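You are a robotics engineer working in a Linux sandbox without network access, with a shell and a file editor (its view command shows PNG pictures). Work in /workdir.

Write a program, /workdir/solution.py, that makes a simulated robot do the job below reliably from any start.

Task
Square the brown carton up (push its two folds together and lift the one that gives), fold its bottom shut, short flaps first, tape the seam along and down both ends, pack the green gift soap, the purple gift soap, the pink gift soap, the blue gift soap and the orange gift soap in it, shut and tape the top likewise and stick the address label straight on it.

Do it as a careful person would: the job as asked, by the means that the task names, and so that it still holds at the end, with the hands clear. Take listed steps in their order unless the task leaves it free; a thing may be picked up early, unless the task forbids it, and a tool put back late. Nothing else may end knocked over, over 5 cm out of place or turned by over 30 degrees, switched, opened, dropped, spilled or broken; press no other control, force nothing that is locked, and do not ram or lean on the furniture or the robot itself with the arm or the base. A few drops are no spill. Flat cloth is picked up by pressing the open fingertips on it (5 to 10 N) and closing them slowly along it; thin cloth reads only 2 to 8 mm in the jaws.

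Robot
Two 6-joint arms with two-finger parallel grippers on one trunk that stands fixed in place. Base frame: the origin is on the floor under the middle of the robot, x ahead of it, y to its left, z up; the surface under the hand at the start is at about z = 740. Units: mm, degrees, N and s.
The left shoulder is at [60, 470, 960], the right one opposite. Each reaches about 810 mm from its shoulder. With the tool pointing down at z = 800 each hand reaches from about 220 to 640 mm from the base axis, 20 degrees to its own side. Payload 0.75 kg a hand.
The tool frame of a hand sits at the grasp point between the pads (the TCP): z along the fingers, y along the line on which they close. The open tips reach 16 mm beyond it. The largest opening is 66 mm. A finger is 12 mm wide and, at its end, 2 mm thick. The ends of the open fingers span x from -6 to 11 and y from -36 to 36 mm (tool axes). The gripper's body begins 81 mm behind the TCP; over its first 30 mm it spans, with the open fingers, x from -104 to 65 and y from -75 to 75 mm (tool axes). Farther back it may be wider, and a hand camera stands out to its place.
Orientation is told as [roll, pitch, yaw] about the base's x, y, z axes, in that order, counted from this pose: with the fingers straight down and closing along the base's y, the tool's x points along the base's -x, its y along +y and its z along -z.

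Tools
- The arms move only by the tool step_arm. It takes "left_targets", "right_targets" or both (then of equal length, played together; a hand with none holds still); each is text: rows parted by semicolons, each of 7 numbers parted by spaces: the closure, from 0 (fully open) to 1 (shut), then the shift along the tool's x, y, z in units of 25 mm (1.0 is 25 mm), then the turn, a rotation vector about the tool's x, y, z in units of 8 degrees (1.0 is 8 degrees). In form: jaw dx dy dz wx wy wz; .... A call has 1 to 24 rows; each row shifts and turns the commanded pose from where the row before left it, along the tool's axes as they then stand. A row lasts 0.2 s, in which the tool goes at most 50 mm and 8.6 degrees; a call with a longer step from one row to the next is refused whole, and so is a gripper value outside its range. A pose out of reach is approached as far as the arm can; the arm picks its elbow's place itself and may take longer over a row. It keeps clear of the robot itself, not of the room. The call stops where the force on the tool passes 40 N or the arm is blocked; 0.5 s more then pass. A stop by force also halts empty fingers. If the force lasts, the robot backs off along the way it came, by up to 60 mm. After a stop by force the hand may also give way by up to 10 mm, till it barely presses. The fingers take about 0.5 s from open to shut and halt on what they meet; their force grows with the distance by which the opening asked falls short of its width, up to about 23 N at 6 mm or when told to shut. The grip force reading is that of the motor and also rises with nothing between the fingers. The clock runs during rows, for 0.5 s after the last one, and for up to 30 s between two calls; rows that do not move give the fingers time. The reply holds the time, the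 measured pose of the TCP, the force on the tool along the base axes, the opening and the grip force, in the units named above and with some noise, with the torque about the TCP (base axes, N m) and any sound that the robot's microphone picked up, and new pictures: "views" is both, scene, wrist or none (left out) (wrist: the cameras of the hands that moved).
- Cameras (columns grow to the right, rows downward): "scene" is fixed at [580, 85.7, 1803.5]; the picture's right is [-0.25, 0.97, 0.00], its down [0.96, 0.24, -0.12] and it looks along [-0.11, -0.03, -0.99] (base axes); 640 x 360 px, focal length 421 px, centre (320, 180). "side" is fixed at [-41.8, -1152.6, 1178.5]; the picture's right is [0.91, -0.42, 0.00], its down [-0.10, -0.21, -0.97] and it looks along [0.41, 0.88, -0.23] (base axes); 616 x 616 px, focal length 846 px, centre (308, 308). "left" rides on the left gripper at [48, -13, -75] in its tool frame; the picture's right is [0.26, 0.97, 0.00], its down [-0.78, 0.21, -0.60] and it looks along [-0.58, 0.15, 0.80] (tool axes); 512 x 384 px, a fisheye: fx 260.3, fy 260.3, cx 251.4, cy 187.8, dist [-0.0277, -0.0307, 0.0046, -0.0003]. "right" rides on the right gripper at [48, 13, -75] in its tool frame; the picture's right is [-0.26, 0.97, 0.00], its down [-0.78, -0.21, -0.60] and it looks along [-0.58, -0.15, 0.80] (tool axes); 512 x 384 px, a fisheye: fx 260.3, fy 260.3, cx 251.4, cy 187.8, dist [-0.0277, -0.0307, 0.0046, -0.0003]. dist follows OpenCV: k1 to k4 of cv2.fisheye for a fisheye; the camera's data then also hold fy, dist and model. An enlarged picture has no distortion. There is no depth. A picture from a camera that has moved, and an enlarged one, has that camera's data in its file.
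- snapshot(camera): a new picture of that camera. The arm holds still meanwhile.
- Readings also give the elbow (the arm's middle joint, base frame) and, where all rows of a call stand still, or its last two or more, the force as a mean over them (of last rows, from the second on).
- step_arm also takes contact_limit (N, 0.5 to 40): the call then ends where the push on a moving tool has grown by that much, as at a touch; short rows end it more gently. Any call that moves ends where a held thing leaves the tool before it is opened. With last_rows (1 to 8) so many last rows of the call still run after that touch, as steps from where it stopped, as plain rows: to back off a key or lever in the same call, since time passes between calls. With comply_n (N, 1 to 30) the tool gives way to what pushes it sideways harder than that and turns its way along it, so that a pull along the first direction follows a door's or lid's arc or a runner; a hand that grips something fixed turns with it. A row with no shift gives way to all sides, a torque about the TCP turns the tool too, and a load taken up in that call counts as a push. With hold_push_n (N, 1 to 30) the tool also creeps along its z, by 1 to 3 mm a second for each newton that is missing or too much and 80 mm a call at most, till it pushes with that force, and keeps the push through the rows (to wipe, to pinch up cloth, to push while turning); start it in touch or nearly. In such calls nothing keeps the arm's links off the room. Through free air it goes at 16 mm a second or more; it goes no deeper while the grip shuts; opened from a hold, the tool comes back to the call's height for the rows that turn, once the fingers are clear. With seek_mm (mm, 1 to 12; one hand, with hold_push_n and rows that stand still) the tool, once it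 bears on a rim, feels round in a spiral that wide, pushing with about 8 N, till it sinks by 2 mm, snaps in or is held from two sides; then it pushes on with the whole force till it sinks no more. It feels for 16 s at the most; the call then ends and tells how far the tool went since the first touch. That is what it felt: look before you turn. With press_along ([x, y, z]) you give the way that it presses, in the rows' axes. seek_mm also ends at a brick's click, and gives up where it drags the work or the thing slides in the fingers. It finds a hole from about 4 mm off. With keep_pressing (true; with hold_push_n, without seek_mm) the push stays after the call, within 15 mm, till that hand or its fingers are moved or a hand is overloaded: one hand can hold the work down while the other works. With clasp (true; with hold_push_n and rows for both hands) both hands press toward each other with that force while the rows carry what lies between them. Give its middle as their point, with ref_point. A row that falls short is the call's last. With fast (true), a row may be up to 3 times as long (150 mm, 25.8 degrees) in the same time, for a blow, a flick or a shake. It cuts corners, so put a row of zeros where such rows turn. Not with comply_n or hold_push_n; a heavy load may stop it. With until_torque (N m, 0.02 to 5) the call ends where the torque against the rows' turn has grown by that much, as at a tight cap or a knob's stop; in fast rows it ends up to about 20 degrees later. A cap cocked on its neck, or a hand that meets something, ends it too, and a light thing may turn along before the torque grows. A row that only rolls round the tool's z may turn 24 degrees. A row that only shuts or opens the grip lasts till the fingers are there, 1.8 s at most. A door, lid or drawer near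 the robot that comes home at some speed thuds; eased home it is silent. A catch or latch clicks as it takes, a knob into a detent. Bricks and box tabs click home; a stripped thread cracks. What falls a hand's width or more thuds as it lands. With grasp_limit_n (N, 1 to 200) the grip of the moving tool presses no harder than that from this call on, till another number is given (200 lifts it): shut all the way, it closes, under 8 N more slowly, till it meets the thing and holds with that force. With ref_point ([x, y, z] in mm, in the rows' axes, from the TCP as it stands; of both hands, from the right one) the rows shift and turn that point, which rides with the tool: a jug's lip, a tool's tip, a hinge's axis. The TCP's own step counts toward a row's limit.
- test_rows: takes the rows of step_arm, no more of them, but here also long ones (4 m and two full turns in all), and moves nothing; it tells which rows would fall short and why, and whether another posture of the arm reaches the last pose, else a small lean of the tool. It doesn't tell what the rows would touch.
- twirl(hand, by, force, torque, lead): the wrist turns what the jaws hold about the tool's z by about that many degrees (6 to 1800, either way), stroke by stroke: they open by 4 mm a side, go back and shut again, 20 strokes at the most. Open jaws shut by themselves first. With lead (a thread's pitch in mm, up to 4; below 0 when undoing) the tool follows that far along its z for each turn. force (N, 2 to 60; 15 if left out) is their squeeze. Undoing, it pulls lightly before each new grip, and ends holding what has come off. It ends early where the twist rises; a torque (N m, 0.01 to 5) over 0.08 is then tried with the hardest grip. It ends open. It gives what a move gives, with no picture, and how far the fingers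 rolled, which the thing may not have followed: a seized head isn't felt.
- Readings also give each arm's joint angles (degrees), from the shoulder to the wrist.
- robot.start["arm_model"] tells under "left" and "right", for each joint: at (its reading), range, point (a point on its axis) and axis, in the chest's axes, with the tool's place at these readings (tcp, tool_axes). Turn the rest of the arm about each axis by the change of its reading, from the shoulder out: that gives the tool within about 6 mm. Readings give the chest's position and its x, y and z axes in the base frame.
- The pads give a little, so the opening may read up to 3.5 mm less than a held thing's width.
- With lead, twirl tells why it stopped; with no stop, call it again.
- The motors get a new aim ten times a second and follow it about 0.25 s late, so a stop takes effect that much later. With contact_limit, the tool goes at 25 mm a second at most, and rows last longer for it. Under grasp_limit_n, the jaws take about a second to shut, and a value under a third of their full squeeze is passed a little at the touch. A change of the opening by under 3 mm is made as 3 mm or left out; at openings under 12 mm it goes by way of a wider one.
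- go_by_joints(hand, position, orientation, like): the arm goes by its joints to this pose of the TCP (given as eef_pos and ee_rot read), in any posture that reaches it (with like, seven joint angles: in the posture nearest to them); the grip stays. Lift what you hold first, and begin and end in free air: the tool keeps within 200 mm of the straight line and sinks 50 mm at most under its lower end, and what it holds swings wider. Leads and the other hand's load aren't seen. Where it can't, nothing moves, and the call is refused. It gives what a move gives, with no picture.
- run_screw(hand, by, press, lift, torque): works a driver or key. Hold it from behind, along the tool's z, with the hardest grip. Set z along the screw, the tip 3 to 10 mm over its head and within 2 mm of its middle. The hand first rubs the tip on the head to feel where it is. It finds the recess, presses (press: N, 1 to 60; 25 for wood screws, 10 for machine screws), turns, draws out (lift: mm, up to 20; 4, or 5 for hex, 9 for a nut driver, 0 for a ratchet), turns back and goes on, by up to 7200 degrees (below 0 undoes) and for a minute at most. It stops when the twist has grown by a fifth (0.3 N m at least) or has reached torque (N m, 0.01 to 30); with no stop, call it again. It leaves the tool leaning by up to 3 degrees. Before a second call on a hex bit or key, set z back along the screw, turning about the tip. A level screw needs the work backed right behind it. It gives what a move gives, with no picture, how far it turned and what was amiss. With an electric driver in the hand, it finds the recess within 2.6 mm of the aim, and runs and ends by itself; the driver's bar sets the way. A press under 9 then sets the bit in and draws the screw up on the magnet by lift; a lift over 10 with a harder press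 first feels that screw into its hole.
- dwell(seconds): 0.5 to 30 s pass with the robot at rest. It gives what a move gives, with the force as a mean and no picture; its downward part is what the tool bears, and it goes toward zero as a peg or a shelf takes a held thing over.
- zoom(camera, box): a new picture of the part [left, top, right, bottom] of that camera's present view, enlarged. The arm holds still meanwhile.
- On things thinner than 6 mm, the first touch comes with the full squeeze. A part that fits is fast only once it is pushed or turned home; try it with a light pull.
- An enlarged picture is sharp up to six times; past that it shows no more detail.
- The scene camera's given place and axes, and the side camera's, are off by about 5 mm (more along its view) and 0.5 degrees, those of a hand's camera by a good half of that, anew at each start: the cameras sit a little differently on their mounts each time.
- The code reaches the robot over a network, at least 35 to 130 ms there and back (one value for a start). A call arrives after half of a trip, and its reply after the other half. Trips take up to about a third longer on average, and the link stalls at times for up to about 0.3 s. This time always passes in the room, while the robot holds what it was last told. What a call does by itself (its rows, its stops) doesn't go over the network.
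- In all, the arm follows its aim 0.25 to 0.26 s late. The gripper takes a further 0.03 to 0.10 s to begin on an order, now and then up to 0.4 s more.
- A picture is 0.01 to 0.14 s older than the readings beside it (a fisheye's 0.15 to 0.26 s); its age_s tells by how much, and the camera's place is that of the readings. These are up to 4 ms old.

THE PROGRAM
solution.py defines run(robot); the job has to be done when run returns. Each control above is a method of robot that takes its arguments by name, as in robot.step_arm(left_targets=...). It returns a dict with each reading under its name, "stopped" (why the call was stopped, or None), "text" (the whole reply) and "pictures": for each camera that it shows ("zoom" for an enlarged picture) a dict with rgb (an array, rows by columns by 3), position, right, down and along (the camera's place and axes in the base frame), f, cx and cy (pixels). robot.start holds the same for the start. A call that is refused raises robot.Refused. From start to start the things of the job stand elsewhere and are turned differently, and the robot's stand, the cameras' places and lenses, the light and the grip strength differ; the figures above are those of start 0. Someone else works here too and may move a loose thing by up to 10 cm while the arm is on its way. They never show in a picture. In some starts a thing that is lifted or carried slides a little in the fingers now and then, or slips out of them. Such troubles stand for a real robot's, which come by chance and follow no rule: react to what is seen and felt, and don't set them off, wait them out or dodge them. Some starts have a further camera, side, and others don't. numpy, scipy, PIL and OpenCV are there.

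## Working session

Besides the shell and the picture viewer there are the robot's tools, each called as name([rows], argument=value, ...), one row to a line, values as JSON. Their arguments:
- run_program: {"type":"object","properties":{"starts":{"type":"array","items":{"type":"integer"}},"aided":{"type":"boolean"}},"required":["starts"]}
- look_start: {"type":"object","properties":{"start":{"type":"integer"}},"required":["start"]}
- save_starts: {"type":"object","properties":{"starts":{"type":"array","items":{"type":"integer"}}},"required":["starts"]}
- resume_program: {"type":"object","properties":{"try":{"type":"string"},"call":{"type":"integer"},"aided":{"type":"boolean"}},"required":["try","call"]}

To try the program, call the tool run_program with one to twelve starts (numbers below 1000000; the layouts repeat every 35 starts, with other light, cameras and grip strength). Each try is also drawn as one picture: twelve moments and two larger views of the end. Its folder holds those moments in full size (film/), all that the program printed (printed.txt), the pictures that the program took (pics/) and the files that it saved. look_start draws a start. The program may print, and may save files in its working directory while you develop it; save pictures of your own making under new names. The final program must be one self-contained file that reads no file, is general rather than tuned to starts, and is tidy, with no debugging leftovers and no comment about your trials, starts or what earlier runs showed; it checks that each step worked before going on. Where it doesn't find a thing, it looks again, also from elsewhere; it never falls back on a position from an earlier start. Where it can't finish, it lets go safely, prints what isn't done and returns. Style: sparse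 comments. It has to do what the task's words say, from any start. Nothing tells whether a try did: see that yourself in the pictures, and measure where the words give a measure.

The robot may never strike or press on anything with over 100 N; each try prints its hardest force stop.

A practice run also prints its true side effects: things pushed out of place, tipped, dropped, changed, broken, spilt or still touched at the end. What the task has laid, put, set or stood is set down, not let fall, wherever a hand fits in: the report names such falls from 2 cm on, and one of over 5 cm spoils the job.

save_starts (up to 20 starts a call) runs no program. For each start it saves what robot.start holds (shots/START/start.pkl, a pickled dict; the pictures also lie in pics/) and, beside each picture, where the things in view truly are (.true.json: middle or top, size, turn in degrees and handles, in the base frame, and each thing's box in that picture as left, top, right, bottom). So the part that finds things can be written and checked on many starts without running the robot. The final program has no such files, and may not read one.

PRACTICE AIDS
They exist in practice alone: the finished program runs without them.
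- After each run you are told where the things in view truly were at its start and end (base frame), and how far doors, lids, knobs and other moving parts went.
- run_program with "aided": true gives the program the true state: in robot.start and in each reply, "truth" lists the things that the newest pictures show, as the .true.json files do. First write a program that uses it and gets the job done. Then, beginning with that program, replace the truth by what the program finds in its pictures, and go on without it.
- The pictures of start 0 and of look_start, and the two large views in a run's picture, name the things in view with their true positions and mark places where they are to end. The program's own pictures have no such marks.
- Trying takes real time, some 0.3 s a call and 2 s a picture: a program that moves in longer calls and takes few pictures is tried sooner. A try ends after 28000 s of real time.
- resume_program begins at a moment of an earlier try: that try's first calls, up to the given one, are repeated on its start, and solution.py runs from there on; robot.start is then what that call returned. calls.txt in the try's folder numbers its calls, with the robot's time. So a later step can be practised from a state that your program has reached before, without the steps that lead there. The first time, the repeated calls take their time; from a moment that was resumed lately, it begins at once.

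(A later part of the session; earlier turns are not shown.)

View /workdir/v/a.png

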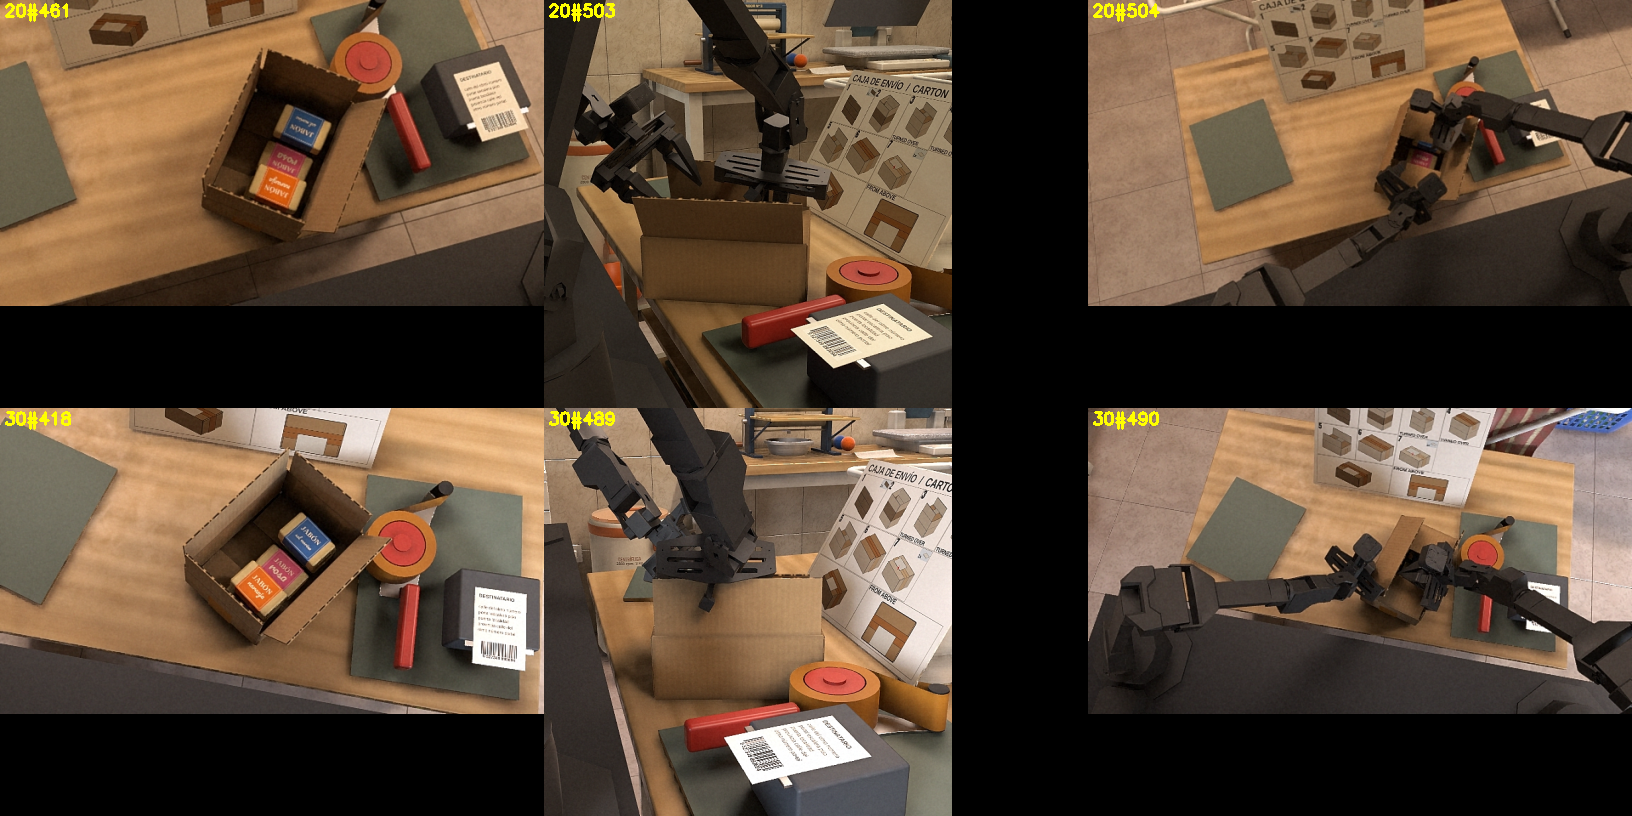

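```bash
cd /workdir; ls; wc -l f/*.py; cat f/a_geo.py f/b_arm.py
```

```text
__pycache__
camfit.py
dev
dry.py
f
hist.py
idfit.py
last.sh
lib1.py
mk.sh
mk2.sh
mk3.sh
mont.py
pics
rect.py
rect2.py
runs
shots
side.sh
solution.py
src
start0
t1.py
t10.py
t2.py
t3.py
t4.py
t5.py
t6.py
t7.py
t8.py
t9.py
tab.py
tab2.py
v
  135 f/a_geo.py
  367 f/b_arm.py
  149 f/c_pic.py
  146 f/d_fit.py
   96 f/e_see.py
  319 f/g_job.py
  280 f/h_job.py
    6 f/i_run.py
 1498 total
"""Square up a flat carton, shut and tape its bottom, pack five soaps, shut and tape its top, label it.

Units are mm, degrees, N and s. Places are those that the scene camera sees; each arm is tied to them
by showing that camera its fingertips.
"""
from itertools import product, zip_longest
from typing import NamedTuple

import cv2
import numpy as np
from scipy.optimize import least_squares, linear_sum_assignment
from scipy.spatial.transform import Rotation


class Trouble(Exception):
    """A step did not go as planned."""


# ---------------------------------------------------------------------------------------- geometry

def vec(*values):
    return np.array(values, float)


ZERO, UP = vec(0, 0, 0), vec(0, 0, 1)
TABLE = 740
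FINGERS_DOWN = np.diag([-1.0, 1.0, -1.0])
norm = np.linalg.norm


def sin(angle):
    return np.sin(np.radians(angle))


def cos(angle):
    return np.cos(np.radians(angle))


def tan(angle):
    return np.tan(np.radians(angle))


def atan(y, x):
    return np.degrees(np.arctan2(y, x))


def acos(value):
    return np.degrees(np.arccos(np.clip(value, -1, 1)))


def wrap(angle, period=360):
    return (angle + period / 2) % period - period / 2


def unit(vector):
    return vector / norm(vector)


def bearing(vector):
    return atan(vector[1], vector[0])


def heading(angle):
    return vec(cos(angle), sin(angle), 0)


def level(point, z):
    return vec(point[0], point[1], z)


def rot_y(angle):
    c, s = cos(angle), sin(angle)
    return np.array([[c, 0, s], [0, 1, 0], [-s, 0, c]])


def rot_z(angle):
    c, s = cos(angle), sin(angle)
    return np.array([[c, -s, 0], [s, c, 0], [0, 0, 1]])


def turn(axis, angle=1):
    return Rotation.from_rotvec(np.radians(axis * angle)).as_matrix()


def turn_between(first, second):
    return np.degrees(Rotation.from_matrix(first.T @ second).as_rotvec())


def aim(azimuth, dip, roll=0):
    """Tool axes with the fingers pointing toward `azimuth` and `dip` degrees below level."""
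    return rot_z(azimuth) @ rot_y(90 + dip) @ rot_z(roll)


def frame(fingers, closing):
    z = unit(fingers)
    y = unit(closing - z * (closing @ z))
    return np.column_stack([np.cross(y, z), y, z])


class Thing(NamedTuple):
    """Something that lies level, and the bearing of its length."""
    middle: np.ndarray
    angle: float

    def at(self, along, across, up=0):
        return self.middle + rot_z(self.angle) @ vec(along, across, up)

    def ahead(self, points):
        return (points - self.middle) @ heading(self.angle)


class To(NamedTuple):
    """A waypoint of a hand's working point; what is None stays as it is."""
    at: np.ndarray = None
    rot: np.ndarray = None
    jaw: float = None
    push: np.ndarray = None

    def by(self, shift):
        return self._replace(at=self.at + shift)

    def pushing(self, force):
        return self._replace(push=force)

    def shut(self, jaw=1):
        return self._replace(jaw=jaw)

    def then(self, way):
        return To(*(old if new is None else new for old, new in zip(self, way)))

    def toward(self, end, part):
        return To(self.at + (end.at - self.at) * part, self.rot @ turn(turn_between(self.rot, end.rot), part),
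                  end.jaw, self.push + (end.push - self.push) * part)


# -------------------------------------------------------------------------------------------- arms

JOINT_RANGE = np.array([[-175, 175], [-104, 70], [2, 178], [-175, 175], [-105, 126], [-175, 175]], float)
STIFFNESS = vec(77, 477, 409, 18, 67, 19)           # N m / rad
SAG = vec(0, .11, .1, .6, .35, 0)                   # degrees / N m
STICTION = vec(.13, .29, .2, .18, .24, .13)         # degrees
STICTION_LOADED = vec(0, .055, .045, 0, 0, 0)       # degrees / N m
UPPER_ARM, FOREARM, HAND = vec(60, 0, 300), 300, 199.7
REACH = 558                                         # shoulder to wrist; farther out the joints bind
TIP = vec(0, 0, 16)
HAND_OUTLINE = np.array([(x, side * y, z) for side in (-1, 1) for x, y, z in (
    (0, 36, 16), (25, 75, -73), (-25, 75, -73), (25, 75, -98), (-25, 75, -98), (65, 25, -70),
    (-110, 25, -96), (-110, 25, -138), (45, 35, -200), (-45, 35, -200))], float)
CLUTTER_TOP = 850


class Row(NamedTuple):
    """Joint angles that are wanted, and those that must be ordered to get them from soft joints."""
    wanted: np.ndarray
    ordered: np.ndarray
    jaw: float
    push: np.ndarray
    slack: np.ndarray


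def margin(q):
    return np.minimum(q - JOINT_RANGE[:, 0], JOINT_RANGE[:, 1] - q).min()


class Arm:
    def __init__(self, rig, name):
        self.rig, self.name = rig, name
        self.side = 1 if name == "right" else -1
        self.shoulder = vec(60, -470 * self.side, 960)
        self.zero = np.zeros(6)     # how far the joints truly stand from their readings
        self.bias = np.zeros(6)
        self.busy = False
        self.empty()
        self.read(rig.robot.start)
        self.rest(0)

    def empty(self):
        self.tip, self.load, self.held = TIP, 0, np.zeros((0, 3))

    def pose(self, q):
        tcp, rot, _ = self.forward(q)
        return To(tcp + rot @ self.tip, rot, self.row.jaw, self.row.push)

    @property
    def at(self):
        return self.pose(self.q).at

    @property
    def rot(self):
        return self.pose(self.q).rot

    @property
    def goal(self):
        return self.pose(self.row.wanted)

    @property
    def lag(self):
        return self.goal.at - self.at

    def read(self, reply):
        rot = Rotation.from_euler("xyz", reply[self.name + "_ee_rot"], True).as_matrix() @ FINGERS_DOWN
        self.gap = reply[self.name + "_finger_gap"]
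        self.q = np.delete(vec(*reply[self.name + "_joint angles"]), 2)
        for q in self.inverse(To(reply[self.name + "_eef_pos"] + rot @ self.tip, rot)):
            finer = wrap(q + self.zero)
            if abs(finer[4]) > 8 and np.abs(finer - self.q).max() < 5:
                self.q = finer

    def rest(self, jaw):
        self.row, self.synced = Row(self.q, self.q, jaw, ZERO, np.zeros(6)), False

    def forward(self, q):
        """The TCP, the tool's axes, and a point and an axis for each joint."""
        s, q = self.side, q + self.zero
        waist = rot_z(s * q[0])
        forearm = waist @ rot_y(q[1] + q[2])
        rolled = forearm @ rot_z(s * q[3])
        rot = rolled @ rot_y(q[4]) @ rot_z(s * q[5])
        shoulder = self.shoulder
        elbow = shoulder + waist @ rot_y(q[1]) @ UPPER_ARM
        wrist = elbow + FOREARM * forearm[:, 2]
        points = np.array([shoulder, shoulder, elbow, wrist, wrist, wrist])
        axes = np.array([s * UP, waist[:, 1], waist[:, 1], s * forearm[:, 2], rolled[:, 1], s * rot[:, 2]])
        return wrist + HAND * rot[:, 2], rot, (points, axes)

    def wrist(self, pose):
        return pose.at - pose.rot @ (self.tip + HAND * UP) - self.shoulder

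    def eased(self, pose):
        """The pose, with the hand leant back about its working point as far as the arm's reach asks."""
        wrist, point = self.wrist(pose), pose.at - self.shoulder
        if norm(wrist) <= REACH:
            return pose
        hand, distance = norm(point - wrist), norm(point)
        lean = (acos(unit(point - wrist) @ unit(point))
                - acos((hand ** 2 + distance ** 2 - REACH ** 2) / (2 * hand * distance)))
        return pose._replace(rot=turn(unit(np.cross(wrist, point)), -min(lean, 35)) @ pose.rot)

    def inverse(self, pose):
        """The joint angles for a pose, with the wrist bent either way."""
        wrist, upper, crank = self.wrist(pose), norm(UPPER_ARM), atan(UPPER_ARM[0], UPPER_ARM[2])
        span = norm(wrist)
        if span > upper + FOREARM - 1:
            return []
        waist = bearing(wrist)
        lean = acos(wrist[2] / span) - acos((upper ** 2 + span ** 2 - FOREARM ** 2) / (2 * upper * span))
        bend = acos((span ** 2 - upper ** 2 - FOREARM ** 2) / (2 * upper * FOREARM))
        w = (rot_z(waist) @ rot_y(lean + bend)).T @ pose.rot
        return [wrap(vec(self.side * waist, lean - crank, bend + crank, self.side * atan(s * w[1, 2], s * w[0, 2]),
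                         s * acos(w[2, 2]), self.side * atan(s * w[2, 1], -s * w[2, 0])) - self.zero) for s in (1, -1)]

    def track(self, poses, q):
        """Joint angles along poses, going on from q without regard to the joints' ranges."""
        path = []
        for pose in poses:
            steps = [wrap(other - q) for other in self.inverse(self.eased(pose))]
            if not steps:
                raise Trouble(f"the {self.name} hand cannot reach {pose.at.round()}")
            q = q + min(steps, key=lambda step: np.abs(step).max())
            path.append(q)

    def postures(self, poses):
        """For each way to bend the wrist: its least margin along poses, and its angles at the first."""
        poses = [pose.pushing(ZERO) for pose in poses]
        fine = poses[:1] + [a.toward(b, t) for a, b in zip(poses, poses[1:]) for t in (.25, .5, .75, 1)]
        if any(not self.inverse(self.eased(pose)) for pose in fine):
            return []
        paths = [self.track(fine, q) for q in self.inverse(self.eased(poses[0]))]
        return [(min(min(margin(q), 2 * abs(q[4])) for q in path), path[0]) for path in paths]

    def jacobian(self, q):
        tcp, rot, (points, axes) = self.forward(q)
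        return np.cross(axes, tcp + rot @ self.tip - points).T / 1000

    def gravity(self, q):
        tcp, rot, (points, axes) = self.forward(q)
        shoulder, elbow, wrist = points[1:4]
        masses = ((1, .8, shoulder + .8 * (elbow - shoulder)), (2, 1.1, (elbow + wrist) / 2),
                  (5, 1.1, wrist + 90 * rot[:, 2]), (5, self.load, tcp + 60 * rot[:, 2]))
        return sum(9.81e-3 * kg * np.cross(centre - points, axes)[:, 2] * (np.arange(6) <= last)
                   for last, kg, centre in masses)

    def rows(self, steps):
        """Turn (angles, jaw, push) steps into rows that make up for sag, friction and the push."""
        last, rows = self.row, []
        for q, jaw, push in steps:
            if margin(q) < 0 or np.abs(q - last.wanted).max() > 60:
                raise Trouble(f"the {self.name} wrist cannot turn that way")
            slack, weight = np.clip(last.slack + (q - last.wanted) / .04, -1, 1), self.gravity(q)
            ordered = (q + self.bias - SAG * weight + (STICTION + STICTION_LOADED * np.abs(weight)) * slack
                       + np.degrees(self.jacobian(q).T @ push / STIFFNESS))
            count = self.count(last.ordered, ordered, 48, 8.4)
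            rows += [Row(q, part, jaw, push, slack) for part in np.linspace(last.ordered, ordered, count + 1)[1:]]
            last = rows[-1]
        return rows

    def count(self, first, last, shift, angle):
        """How many rows a move by the joints needs to keep each within a shift and a turn."""
        parts = 1 + int(np.abs(last - first).max() / 10)
        poses = [self.forward(q - self.zero) for q in np.linspace(first, last, parts + 1)]
        return 1 + int(parts * max(max(norm(b[0] - a[0]) / shift, norm(turn_between(a[1], b[1])) / angle)
                                   for a, b in zip(poses, poses[1:])))

    def spell(self, rows):
        poses = [self.forward(row.ordered - self.zero) for row in [self.row] + rows]
        return ";".join(" ".join(f"{value:.5f}" for value in (
            row.jaw, *a[1].T @ (b[0] - a[0]) / 25, *turn_between(a[1], b[1]) / 8))
            for row, a, b in zip(rows, poses, poses[1:]))

    def sweep(self, postures, speed=220):
        steps, last = [], self.row.wanted
        for q in postures:
            count = max(self.count(last, q, speed * .2, 7.8), int(np.abs(q - last).max() / 14) + 1)
            steps += [(part, self.row.jaw, ZERO) for part in np.linspace(last, q, count + 1)[1:]]
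            last = q
        return steps

    def jump(self, wanted, ordered):
        tcp, rot, _ = self.forward(ordered - self.zero)
        self.rig.call("go_by_joints", hand=self.name, position=tcp.tolist(),
                      orientation=Rotation.from_matrix(rot @ FINGERS_DOWN).as_euler("xyz", True).tolist(),
                      like=np.insert(ordered, 2, 0).tolist())
        self.row, self.synced = self.row._replace(wanted=wanted, ordered=ordered), True

    def sync(self):
        """After a stop the robot's aim is only roughly known, and rows count from it."""
        if not self.synced:
            self.jump(self.row.wanted, self.row.ordered)

    def outline(self, q):
        tcp, rot, _ = self.forward(q)
        return tcp + np.vstack([HAND_OUTLINE, self.held]) @ rot.T

    def is_free(self, q):
        points = self.outline(q)
        other = self.rig.left if self is self.rig.right else self.rig.right
        elbow, wrist = other.forward(other.q)[2][0][2:4]
        links = np.vstack([np.linspace(elbow, wrist, 5), other.outline(other.q)])
        return (points[:, 2] > self.rig.floor(points)).all() and norm(points[:, None] - links, axis=2).min() > 55

    def route(self, goal):
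        """Postures that lead to `goal`, raised at the shoulder just enough to pass over everything."""
        for lifts in sorted(product(range(0, 73, 8), repeat=2), key=lambda pair: sum(pair) + max(pair) / 2):
            vias = [np.maximum(q - vec(0, lift, 0, 0, 0, 0), np.minimum(q, JOINT_RANGE[:, 0] + 25))
                    for q, lift in zip((self.row.wanted, goal), lifts)]
            if all(map(self.is_free, vias)) and all(map(self.is_free, np.linspace(*vias, 30))):
                return vias + [goal]
        raise Trouble(f"the {self.name} arm has no free way")

    def glide(self, postures):
        """Go through postures by the joints. Rows cannot pass a straight wrist, so that is jumped over."""
        self.bias, pending, last = np.zeros(6), [], self.row.wanted
        self.sync()
        for q in postures:
            if last[4] * q[4] < 0:
                before, after = (last + (q - last) * np.clip((abs(last[4]) + d) / abs(q - last)[4], 0, 1)
                                 for d in (-14, 14))
                self.rig.play({self: self.sweep(pending + [before])})
                self.jump(after, after)
                pending = []
            pending.append(q)
            last = q
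        self.rig.play({self: self.sweep(pending)})

    def posture(self, *poses):
        """The joint angles for the first pose that serve the later ones best."""
        choices = [(least, q) for least, q in self.postures(poses) if least > 0]
        if not choices:
            raise Trouble(f"the {self.name} hand cannot reach {poses[0].at.round()} and on")
        return max(choices, key=lambda c: min(c[0], 25) - np.abs(c[1] - self.q).max() / 50 + 4 * (c[1][4] > 0))[1]

    def travel(self, *poses):
        if poses[0].jaw is not None:
            self.row = self.row._replace(jaw=poses[0].jaw)
        self.glide(self.route(self.posture(*poses)))

    def approach(self, start, *later, back=UP * 70):
        self.travel(start.by(back), start, *later)
        self.go(start)

    def move(self, *way, **options):
        self.rig.move({self: way}, **options)

    def shift(self, *shifts, **options):
        start = self.goal.at
        self.move(*(To(start + total, push=ZERO) for total in np.cumsum(shifts, axis=0)), **options)

    def go(self, *way, **options):
        self.move(*way, **options)
        self.rig.trim(self)

    def grip(self, jaw, rows=3, **options):
        self.rig.play({self: [(self.row.wanted, jaw, self.row.push)] * rows}, **options)

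    def feel(self, reach, way=-UP):
        """Creep along `way` until the hand stays behind, and give the point where it rests."""
        start, lag = self.goal.at, max(self.lag @ way, 0)
        for depth in np.arange(3, reach + 3, 3):
            self.move(To(start + way * depth), speed=15)
            if self.lag @ way > lag + 2.5:
                return self.at
        raise Trouble(f"the {self.name} hand felt nothing")


class Rig:
    """Both arms, and the room that they have to keep clear of."""

    def __init__(self, robot):
        self.robot, self.sounds = robot, []
        self.left, self.right = self.arms = Arm(self, "left"), Arm(self, "right")
        self.card, self.carton = Thing(vec(540, 0, TABLE), 0), None

    def floor(self, points):
        """How high a travelling hand must stay over these places."""
        floor = np.clip(TABLE + 1.6 * (self.card.ahead(points) + 40), CLUTTER_TOP, 1040)
        if self.carton is not None:
            floor = np.maximum(floor, self.carton.roof(points))
        return floor

    def call(self, tool, **options):
        try:
            reply = getattr(self.robot, tool)(**options)
        except self.robot.Refused as refusal:
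            raise Trouble(f"{tool} was refused: {refusal}") from None
        for line in reply["text"].splitlines():
            if line.startswith("heard:"):
                self.sounds += line[6:].replace(",", " ").split()
        for arm in self.arms if "left_eef_pos" in reply else ():
            arm.read(reply)
            if reply["stopped"]:
                arm.rest(arm.row.jaw)
            if arm.name + " hand out of reach" in reply["text"]:
                arm.synced = False
        if reply["stopped"]:
            raise Trouble(reply["stopped"])
        return reply

    def play(self, paths, **options):
        paths = {arm: arm.rows(steps) for arm, steps in paths.items()}
        count = max(map(len, paths.values()))
        for first in range(0, count, 24):
            targets = {}
            for arm, rows in paths.items():
                rows = (rows + rows[-1:] * count)[first:min(first + 24, count)]
                targets[arm.name + "_targets"], arm.row = arm.spell(rows), rows[-1]
            self.call("step_arm", views="none", **targets, **options)

    def move(self, ways, speed=100, spin=38, **options):
        """Take the hands through their waypoints on straight lines, in step with each other."""
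        now, poses = {arm: arm.goal for arm in ways}, {arm: [] for arm in ways}
        for stage in zip_longest(*ways.values(), fillvalue=To()):
            legs = {arm: (now[arm], now[arm].then(way)) for arm, way in zip(ways, stage)}
            count = int(np.ceil(max(max(5 * norm(b.at - a.at) / speed, 5 * norm(turn_between(a.rot, b.rot)) / spin,
                                        norm(b.push - a.push) / 3, 1) for a, b in legs.values())))
            for arm, (start, end) in legs.items():
                poses[arm] += [start.toward(end, (i + 1) / count) for i in range(count)]
                now[arm] = end
        self.play({arm: [(q, pose.jaw, pose.push) for q, pose in zip(arm.track(path, arm.row.wanted), path)]
                   for arm, path in poses.items()}, **options)

    def trim(self, *arms):
        """Work off what is left of the hands' lag in free air."""
        for _ in range(2):
            arms = [arm for arm in arms if norm(arm.lag) > 1]
            for arm in arms:
                error, slack = arm.row.wanted - arm.q, arm.row.slack
                off = np.abs(error) > .05
                arm.bias = np.clip(arm.bias + .7 * error * off * (np.abs(slack) > .99), -.35, .35)
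                arm.row = arm.row._replace(slack=np.where(off, np.sign(error), slack))
            if arms:
                self.move({arm: [To()] * 2 for arm in arms})

    def follow(self, ways, tolerance=5, tries=3, most=12):
        """Like move, against a resistance: the push grows with the lag, up to `most` each way."""
        for stage in zip(*ways.values()):
            for _ in range(tries):
                steps = {}
                for arm, way in zip(ways, stage):
                    jacobian = arm.jacobian(arm.q)
                    give, axes = np.linalg.eigh(1000 * (jacobian / STIFFNESS) @ jacobian.T)
                    push = axes.T @ arm.row.push + .7 * np.minimum(1 / give, 1.2) * (axes.T @ arm.lag)
                    steps[arm] = [way.pushing(axes @ np.clip(push, -most, most))]
                self.move(steps, speed=60)
                if all(norm(arm.lag) < tolerance for arm in ways):
                    break

    def wait(self, seconds):
        self.call("dwell", seconds=seconds)

    def tuck(self, *arms):
        """Fold arms away, out of the scene camera's sight and each other's way."""
        routes = {}
        for arm in arms or [arm for arm in self.arms if not arm.busy]:
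            goal = np.r_[-50, -45, 122, arm.row.wanted[3:]]
            if np.abs(goal - arm.row.wanted).max() > 1:
                arm.sync()
                arm.bias, routes[arm] = np.zeros(6), arm.sweep(arm.route(goal), speed=235)
        if routes:
            self.play(routes)
```

```bash
cd /workdir; cat f/g_job.py
```

```text
# ----------------------------------------------------------------------------------------- the job

class Job:
    def __init__(self, robot):
        self.rig = Rig(robot)
        self.eye = Eye(self.rig)
        self.left, self.right = self.rig.arms

    def steps(self):
        return [("find the things", self.survey), ("square the carton", self.square),
                ("stand it bottom up", self.stand_up), ("fold the bottom's short flaps", self.fold_short_flaps),
                ("fold the bottom's long flaps", self.fold_long_flaps), ("tape the bottom", self.tape),
                ("turn the carton over", self.turn_over), ("move it to the soaps", lambda: self.drag(self.packing_place, 90)),
                ("spread its flaps", self.splay),
                *((f"pack the {colour} soap", lambda colour=colour: self.pack(colour)) for colour in WRAPPERS),
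                ("move it back", lambda: self.drag(self.taping_place, self.taping_angle)), ("fold the top", self.fold_top),
                ("tape the top", self.tape), ("stick the label on", self.stick_label)]

    @property
    def carton(self):
        return self.rig.carton

    def look(self, expected=None, **freedom):
        """Find the carton, best where it is expected; `freedom` tells how far its folds may differ."""
        expected = self.rig.carton = expected or self.carton

        def finder(picture):
            edges = Edges(picture, expected.middle)
            near, score = expected.fitted(edges, 20, 10, **freedom)
            far, rival = expected.fitted(edges, 130, 35)
            if rival > 1.1 * score:
                near, score = far.fitted(edges, 8, 4, **freedom)
            return near if score > .14 else None

        self.rig.tuck()
        self.rig.carton = self.eye.find("the carton", finder, expected.middle, 480)
        return self.carton

    def survey(self):
        for arm in self.rig.arms:
            drawn_in = arm.q + vec(0, -12, 12, 0, 0, 0)
            arm.jump(drawn_in, drawn_in)
        self.rig.tuck()
        self.eye.survey()
        self.label = self.find_label(vec(390, -420, LABEL_TOP), 200)
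        self.soaps = self.find_soaps()
        self.right_bound = self.label.at(80, 198)[1]
        self.left_bound = min(soap.at(a, b)[1] for soap in self.soaps.values() for a in (-39, 39) for b in (-25, 25))
        self.look(Carton(LYING, (420, (self.right_bound + self.left_bound) / 2 + 60), 0, 2))
        self.edge, self.rig.card = find_bounds(self.eye.overview(), self.carton)
        self.gun_home = self.find_gun()
        ahead, beside_gun = max(self.edge + 102, 385), self.right_bound + 215
        self.taping_place = vec(ahead, max(self.right_bound + 142, -105), TABLE)
        self.taping_angle = bearing(self.taping_place - self.right.shoulder) + 2
        self.turning_place = vec(ahead, max(beside_gun, min(35, self.left_bound - 205)), TABLE)
        self.packing_place = vec(ahead, min(max(beside_gun, 35), self.left_bound - 98), TABLE)

    def find_label(self, near, span, angle=0):
        return self.eye.find("the label", lambda picture: find_label(picture, near, span, angle), near, 2 * span + 120)

    def find_gun(self):
        near = self.label.at(50, 120, -40)
        return self.eye.find("the tape gun", lambda picture: find_gun(picture, near), near, 380)

    def find_soaps(self):
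        """All the soaps, by the colours of their wrappers."""
        def finder(picture):
            soaps = find_soaps(picture, near, 310)
            return len(soaps) == len(WRAPPERS) and (soaps, picture)

        near = vec(490, 350, SOAP_TOP)
        soaps, picture = self.eye.find("one of the soaps", finder, near, 620)
        likenesses = np.array([likeness(picture, soap) for soap in soaps])
        if likenesses.max(axis=1).min() < .1:
            picture = self.eye.from_hand(np.mean([soap.middle for soap in soaps], axis=0))
            likenesses += [likeness(picture, soap) for soap in soaps]
        _, order = linear_sum_assignment(-likenesses.T)
        return {colour: soaps[index] for colour, index in zip(WRAPPERS, order)}

    # ------------------------------------------------------------------------------------ squaring

    def square(self):
        for _ in range(3):
            flat, goal = self.carton, self.squaring_place()
            if flat.corner > 20 or max(norm(flat.at(u, 0, 0) - goal.at(u, 0, 0)) for u in (-260, 110)) < 7:
                break
            self.slide(flat, goal)
            self.look(goal)
        self.pin()
        flat = self.look()
        self.lift_fold(flat)
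        if abs(self.look(Carton(LYING, flat.top, flat.angle, 88), corner=20).corner - 90) > 7:
            raise Trouble("the carton is not square")

    def squaring_place(self):
        """Clear of the robot's deck, the card, the tape board and, if there is room, the soaps."""
        card, y = self.rig.card, np.clip(self.left_bound - 160, self.right_bound + 284, self.right_bound + 300)
        choices = [Carton(LYING, (x, y), angle, 2) for angle in (0, card.angle / 2, card.angle)
                   for x in np.arange(max(452, self.edge + 140), 420, -3)]
        return min(choices, key=lambda flat: 2 * max(card.ahead(flat.corners).max() + 5, 0)
                   + max(max(326, self.edge + 16) - flat.at(-22, -121, 0)[0], 0))

    def slide(self, flat, goal):
        """Move the flat carton with a fingertip of each hand pressed on it."""
        def pose(arm, part):
            along = 85 if arm is self.left else -225
            at = flat.at(along, across, 12) * (1 - part) + goal.at(along, across, 12) * part
            return To(at, aim(bearing(at - arm.shoulder), 77), 1)

        across, parts = np.clip(390 - flat.top[0], -35, 35), np.linspace(0, 1, 6)
        for arm in self.rig.arms:
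            arm.approach(pose(arm, 0).by(UP * 12), pose(arm, 1), back=UP * 100)
        self.rig.move({arm: [pose(arm, 0).pushing(-6 * UP)] for arm in self.rig.arms}, speed=20)
        self.rig.move({arm: [pose(arm, part) for part in parts[1:]] for arm in self.rig.arms}, speed=40)
        for _ in range(2):
            self.rig.move({arm: [To(arm.goal.at + level(pose(arm, 1).at - arm.at, 0)), To()] for arm in self.rig.arms})
        self.rig.move({arm: [To(arm.at + UP * 8, push=ZERO), To(arm.at + UP * 110)] for arm in self.rig.arms}, speed=70)

    def pin(self):
        """Hold the lowest wall down by the narrow ledge of its flap that the flap above leaves bare."""
        flat, arm = self.carton, self.left

        def pose(across, up):
            return To(flat.at(-22, across, up), aim(flat.angle - 10, 47, 90), 1)

        arm.approach(pose(-100, 22), pose(-125, 3), back=UP * 100)
        height = arm.feel(24)[2] - TABLE - 4
        arm.move(pose(-100, height + 14), pose(-125, height + 14), speed=40)
        arm.go(pose(-125, height), speed=20)
        arm.move(pose(-112, height), speed=15)
        arm.move(pose(-113, height - 5).pushing(-10 * UP), To(), speed=15)
        arm.busy = True
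        if arm.at[2] > TABLE + height - 2:
            raise Trouble("the finger missed the ledge")

    def lift_fold(self, flat):
        """Hook a finger under the far fold and take it over, well past upright, as it springs back."""
        arm = self.right
        arm.tip = vec(0, -33, 16)

        def pose(along, up, dip=60):
            return To(flat.at(along, -91, up), frame(aim(flat.angle + 88, dip)[:, 2], UP), 0)

        def over(angle):
            radius, dip = np.interp(angle, (90, 110), (146, 138)), np.interp(angle, (90, 135), (60, 46))
            return pose(-110 - radius * cos(angle), 2 + radius * sin(angle), dip)

        arm.approach(pose(-266, 12), over(90), over(140), back=UP * 120)
        height = arm.feel(21)[2] - TABLE + 2
        arm.go(pose(-266, height + 4), pose(-266, height), speed=15)
        arm.move(pose(-255, height), To(push=3 * flat.u), speed=15)
        arm.move(*map(over, np.arange(5, 91, 8.5)), speed=35)
        arm.move(*map(over, np.arange(98, 139, 8)), speed=50)
        self.rig.wait(5)
        arm.move(*(over(angle).pushing(ZERO) for angle in np.arange(128, 75, -10)), speed=70)
        arm.shift(UP * 70 - flat.u * 20)
        self.left.shift(UP * 25 - flat.n * 4, UP * 80 - flat.n * 30)
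        arm.empty()
        self.left.busy = False

    def stand_up(self):
        """Take the lying carton by its upper flap and stand it at the taping place, bottom up."""
        tube, arm = self.carton, self.left
        goal = Carton(ON_FLAPS, self.taping_place, self.taping_angle)
        arm.tip = ZERO
        grip = To(level(tube.middle, TABLE + 152) + tube.u * 55 - tube.n * 98, aim(tube.angle - 22, 0, 90), 0)
        carried = [tube.tumbled(tube.middle + (goal.top - tube.middle) * t ** 2,
                                rot_z((goal.angle - tube.angle) * t ** 2) @ turn(tube.u, 90 * t), 24)(grip).shut()
                   for t in np.linspace(0, 1, 13)]
        back = -grip.rot[:, 2]
        arm.approach(grip.by(back * 50 + UP * 26), grip, *carried, back=UP * 60)
        arm.go(grip.by(back * 28 + UP * 22), grip.by(back * 12 + UP * 4), grip, speed=50)
        arm.grip(1, rows=5)
        if not 1 < arm.gap < 8:
            raise Trouble("the flap is not in the jaws")
        arm.load = .09
        arm.go(*carried)
        arm.move(carried[-1].by(-UP * 24), speed=20)
        arm.empty()
        arm.grip(.4)
        arm.shift(UP * 75)
        self.look(goal, corner=10, flaps=6)

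    # ------------------------------------------------------------------------- folding the bottom

    def fold_short_flaps(self):
        """Both at once, so that the light carton stays put, and far past level, as they spring back."""
        box = self.carton
        across = max(20, (norm((box.top - self.right.shoulder)[:2]) - 500) / 3)

        def pose(arm, angle, off=3):
            inward, length = arm.side * box.u, np.interp(angle, (40, 100, 150), (52, 44, 40))
            at = box.at(-arm.side * 111, across, -6) + flap_point(inward, angle, length, off)
            if arm is self.right:
                slant = tan(15) * box.n + tan(np.interp(angle, (0, 80, 150), (3, 8, 0))) * inward
            else:
                slant = tan(10) * box.n + tan(np.interp(angle, (0, 90, 150), (25, 20, 2))) * inward
            return To(at, frame(slant - UP, box.u), 1)

        angles = np.linspace(0, 150, 11)
        for arm in self.rig.arms:
            arm.approach(pose(arm, 0, 30), pose(arm, 60), pose(arm, 150), back=UP * 55 - box.u * arm.side * 20)
        self.rig.follow({arm: [pose(arm, angle) for angle in angles] for arm in self.rig.arms})
        self.rig.wait(6)
        self.rig.move({arm: [pose(arm, angle).pushing(ZERO) for angle in (140, 120, 100, 80, 60)]
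                       + [pose(arm, 60).by(UP * 80 - box.u * arm.side * 15)] for arm in self.rig.arms})
        if self.look(box.folded(90, 90, 0, 0), corner=6, flaps=(40, 40, 8, 8)).flaps[:2].min() < 62:
            raise Trouble("a short flap stands up")

    def fold_long_flaps(self):
        box = self.carton

        def pose(arm, angle, off=3):
            length = np.interp(angle, (30, 85), (58, 48))
            at = box.at(20, -arm.side * 77, -2) + flap_point(arm.side * box.n, angle, length, off)
            return To(at, aim(box.angle + (30 if arm is self.right else 225), 38), 1)

        for arm in self.rig.arms:
            arm.approach(pose(arm, 0, 25), pose(arm, 85), back=UP * 70 - arm.side * (box.n + box.u) * 20)
        self.rig.follow({arm: [pose(arm, angle) for angle in np.linspace(-5, 85, 9)[1:]] for arm in self.rig.arms})
        self.rig.wait(5)
        self.rig.move({arm: [pose(arm, angle).pushing(ZERO) for angle in (80, 60, 40)]
                       + [pose(arm, 40).by(UP * 55 - arm.side * (box.n + box.u) * 25)] for arm in self.rig.arms})
        if self.look(box.folded(80, 80, 50, 50), flaps=(0, 0, 25, 25)).flaps[2:].min() < 35:
            raise Trouble("a long flap stands up")

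    # -------------------------------------------------------------------------------------- taping

    def tape(self):
        gun = self.find_gun()
        self.hold_shut()
        self.look(self.carton.folded(90, 90, 90, 90))
        self.take_gun(gun)
        self.run_tape()
        self.put_gun()
        self.look()

    def hold_shut(self):
        box, arm = self.carton, self.left

        def pose(up):
            return To(box.at(92, 0, up), aim(box.angle - 90, 48), 0)

        arm.approach(pose(70), pose(0), back=UP * 20)
        self.rig.follow({arm: [pose(up) for up in (45, 30, 15, 5)]}, tries=2)
        arm.move(pose(0).pushing(-16 * UP))
        arm.busy = True
        if arm.at[2] > box.top[2] + 14:
            raise Trouble("the flaps do not go down")

    def take_gun(self, gun):
        """A light grip lets the gun's head sink until its handle bears on the hand; then the grip tightens."""
        arm = self.right
        arm.tip = ZERO
        grip = To(gun.at(36, 0, 4), turn(heading(gun.angle), -6) @ aim(gun.angle, 72, 180), .4)
        arm.approach(grip.by(UP * 50), grip, back=UP * 80)
        arm.go(grip, speed=40)
        arm.grip(1, rows=8, grasp_limit_n=15)
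        if not 15 < arm.gap < 27:
            raise Trouble("the gun's handle is not in the jaws")
        arm.load = .4
        arm.move(*(To(gun.at(226 - 190 * cos(angle), 0, 4 + 190 * sin(angle))) for angle in (15, 28, 40)), speed=60)
        arm.shift(UP * 15, speed=60)
        arm.grip(1, rows=5, grasp_limit_n=200)
        arm.shift(UP * 80)
        if not 15 < arm.gap < 27:
            raise Trouble("the gun slipped")
        arm.tip, arm.busy = ROLLER, True

    def run_tape(self):
        box, arm, other = self.carton, self.right, self.left
        u, n = box.u, box.n

        def pose(along, up, tilt, push=ZERO):
            down, back = -UP * cos(tilt) - u * sin(tilt), -u * cos(tilt) + UP * sin(tilt)
            rot = np.column_stack([down, back, np.cross(down, back)]) @ rot_y(COCK) @ GUN_IN_HAND.T
            return To(box.at(along, 0, up), rot, 1, push)

        start = pose(-160, 60, -20)
        _, q = arm.postures([start, pose(-128, -52, -45), pose(0, 12, 0), pose(125, -55, 55)])[0]
        arm.glide([GUN_CARRY, q])
        arm.go(pose(-145, -10, -35), pose(-138, -40, -52))
        arm.move(*(pose(-124, up, -52, 4 * u) for up in (-40, 8)), pose(-121, 22, -46, 4 * u),
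                 pose(-113, 30, -38, 3 * u), pose(-102, 28, -30, 2 * u), speed=20)
        arm.move(pose(-96, 20, -28, -5 * UP), pose(-40, 18, -12, -7 * UP), pose(35, 16, 0, -7 * UP), speed=30)
        other.move(To(push=ZERO), To(box.at(105, 20, 45)), To(jaw=1))
        brace = To(box.at(10, 58, 0), aim(box.angle + 215, 48), 1)
        other.glide([other.posture(brace.by(u * 40 + n * 12 + UP * 45), brace)])
        other.go(brace.by(UP * 20))
        other.move(brace.pushing(-14 * UP), speed=30)
        arm.move(pose(95, 14, 28, -7 * UP), speed=30)
        arm.move(pose(115, 14, 38, -3 * UP), pose(134, 10, 45), pose(134, -18, 55),
                 pose(125, -18, 55, -4 * u), pose(125, -57, 55, -4 * u), speed=20)
        arm.move(pose(125, -57, 42, -4 * u), speed=20, spin=15)
        arm.shift(u * 25, speed=30)
        arm.shift(UP * 130)
        self.rig.move({other: [brace.by(UP * 40).pushing(ZERO), brace.by(UP * 130 + u * 60 + n * 40)],
                       arm: [pose(0, 90, 0)]})
        other.busy = False

    def put_gun(self):
        arm, home = self.right, self.gun_home
        arm.tip = ZERO

        def pose(angle):
            return To(home.at(220 - 192 * cos(angle), 12, 192 * sin(angle)), aim(home.angle, 72, 180))

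        arm.glide([GUN_CARRY, arm.postures([pose(0).by(UP * 220), pose(0)])[0][1]])
        arm.go(pose(37).by(UP * 25))
        arm.move(pose(37), pose(33), speed=30)
        arm.grip(1, grasp_limit_n=9)
        arm.load = .2
        arm.move(*map(pose, (26, 18, 9, 0)), speed=30)
        arm.load = 0
        arm.grip(.45, rows=4, grasp_limit_n=200)
        arm.shift(UP * 30 - arm.rot[:, 2] * 60, UP * 80)
        arm.empty()
        arm.busy = False
```

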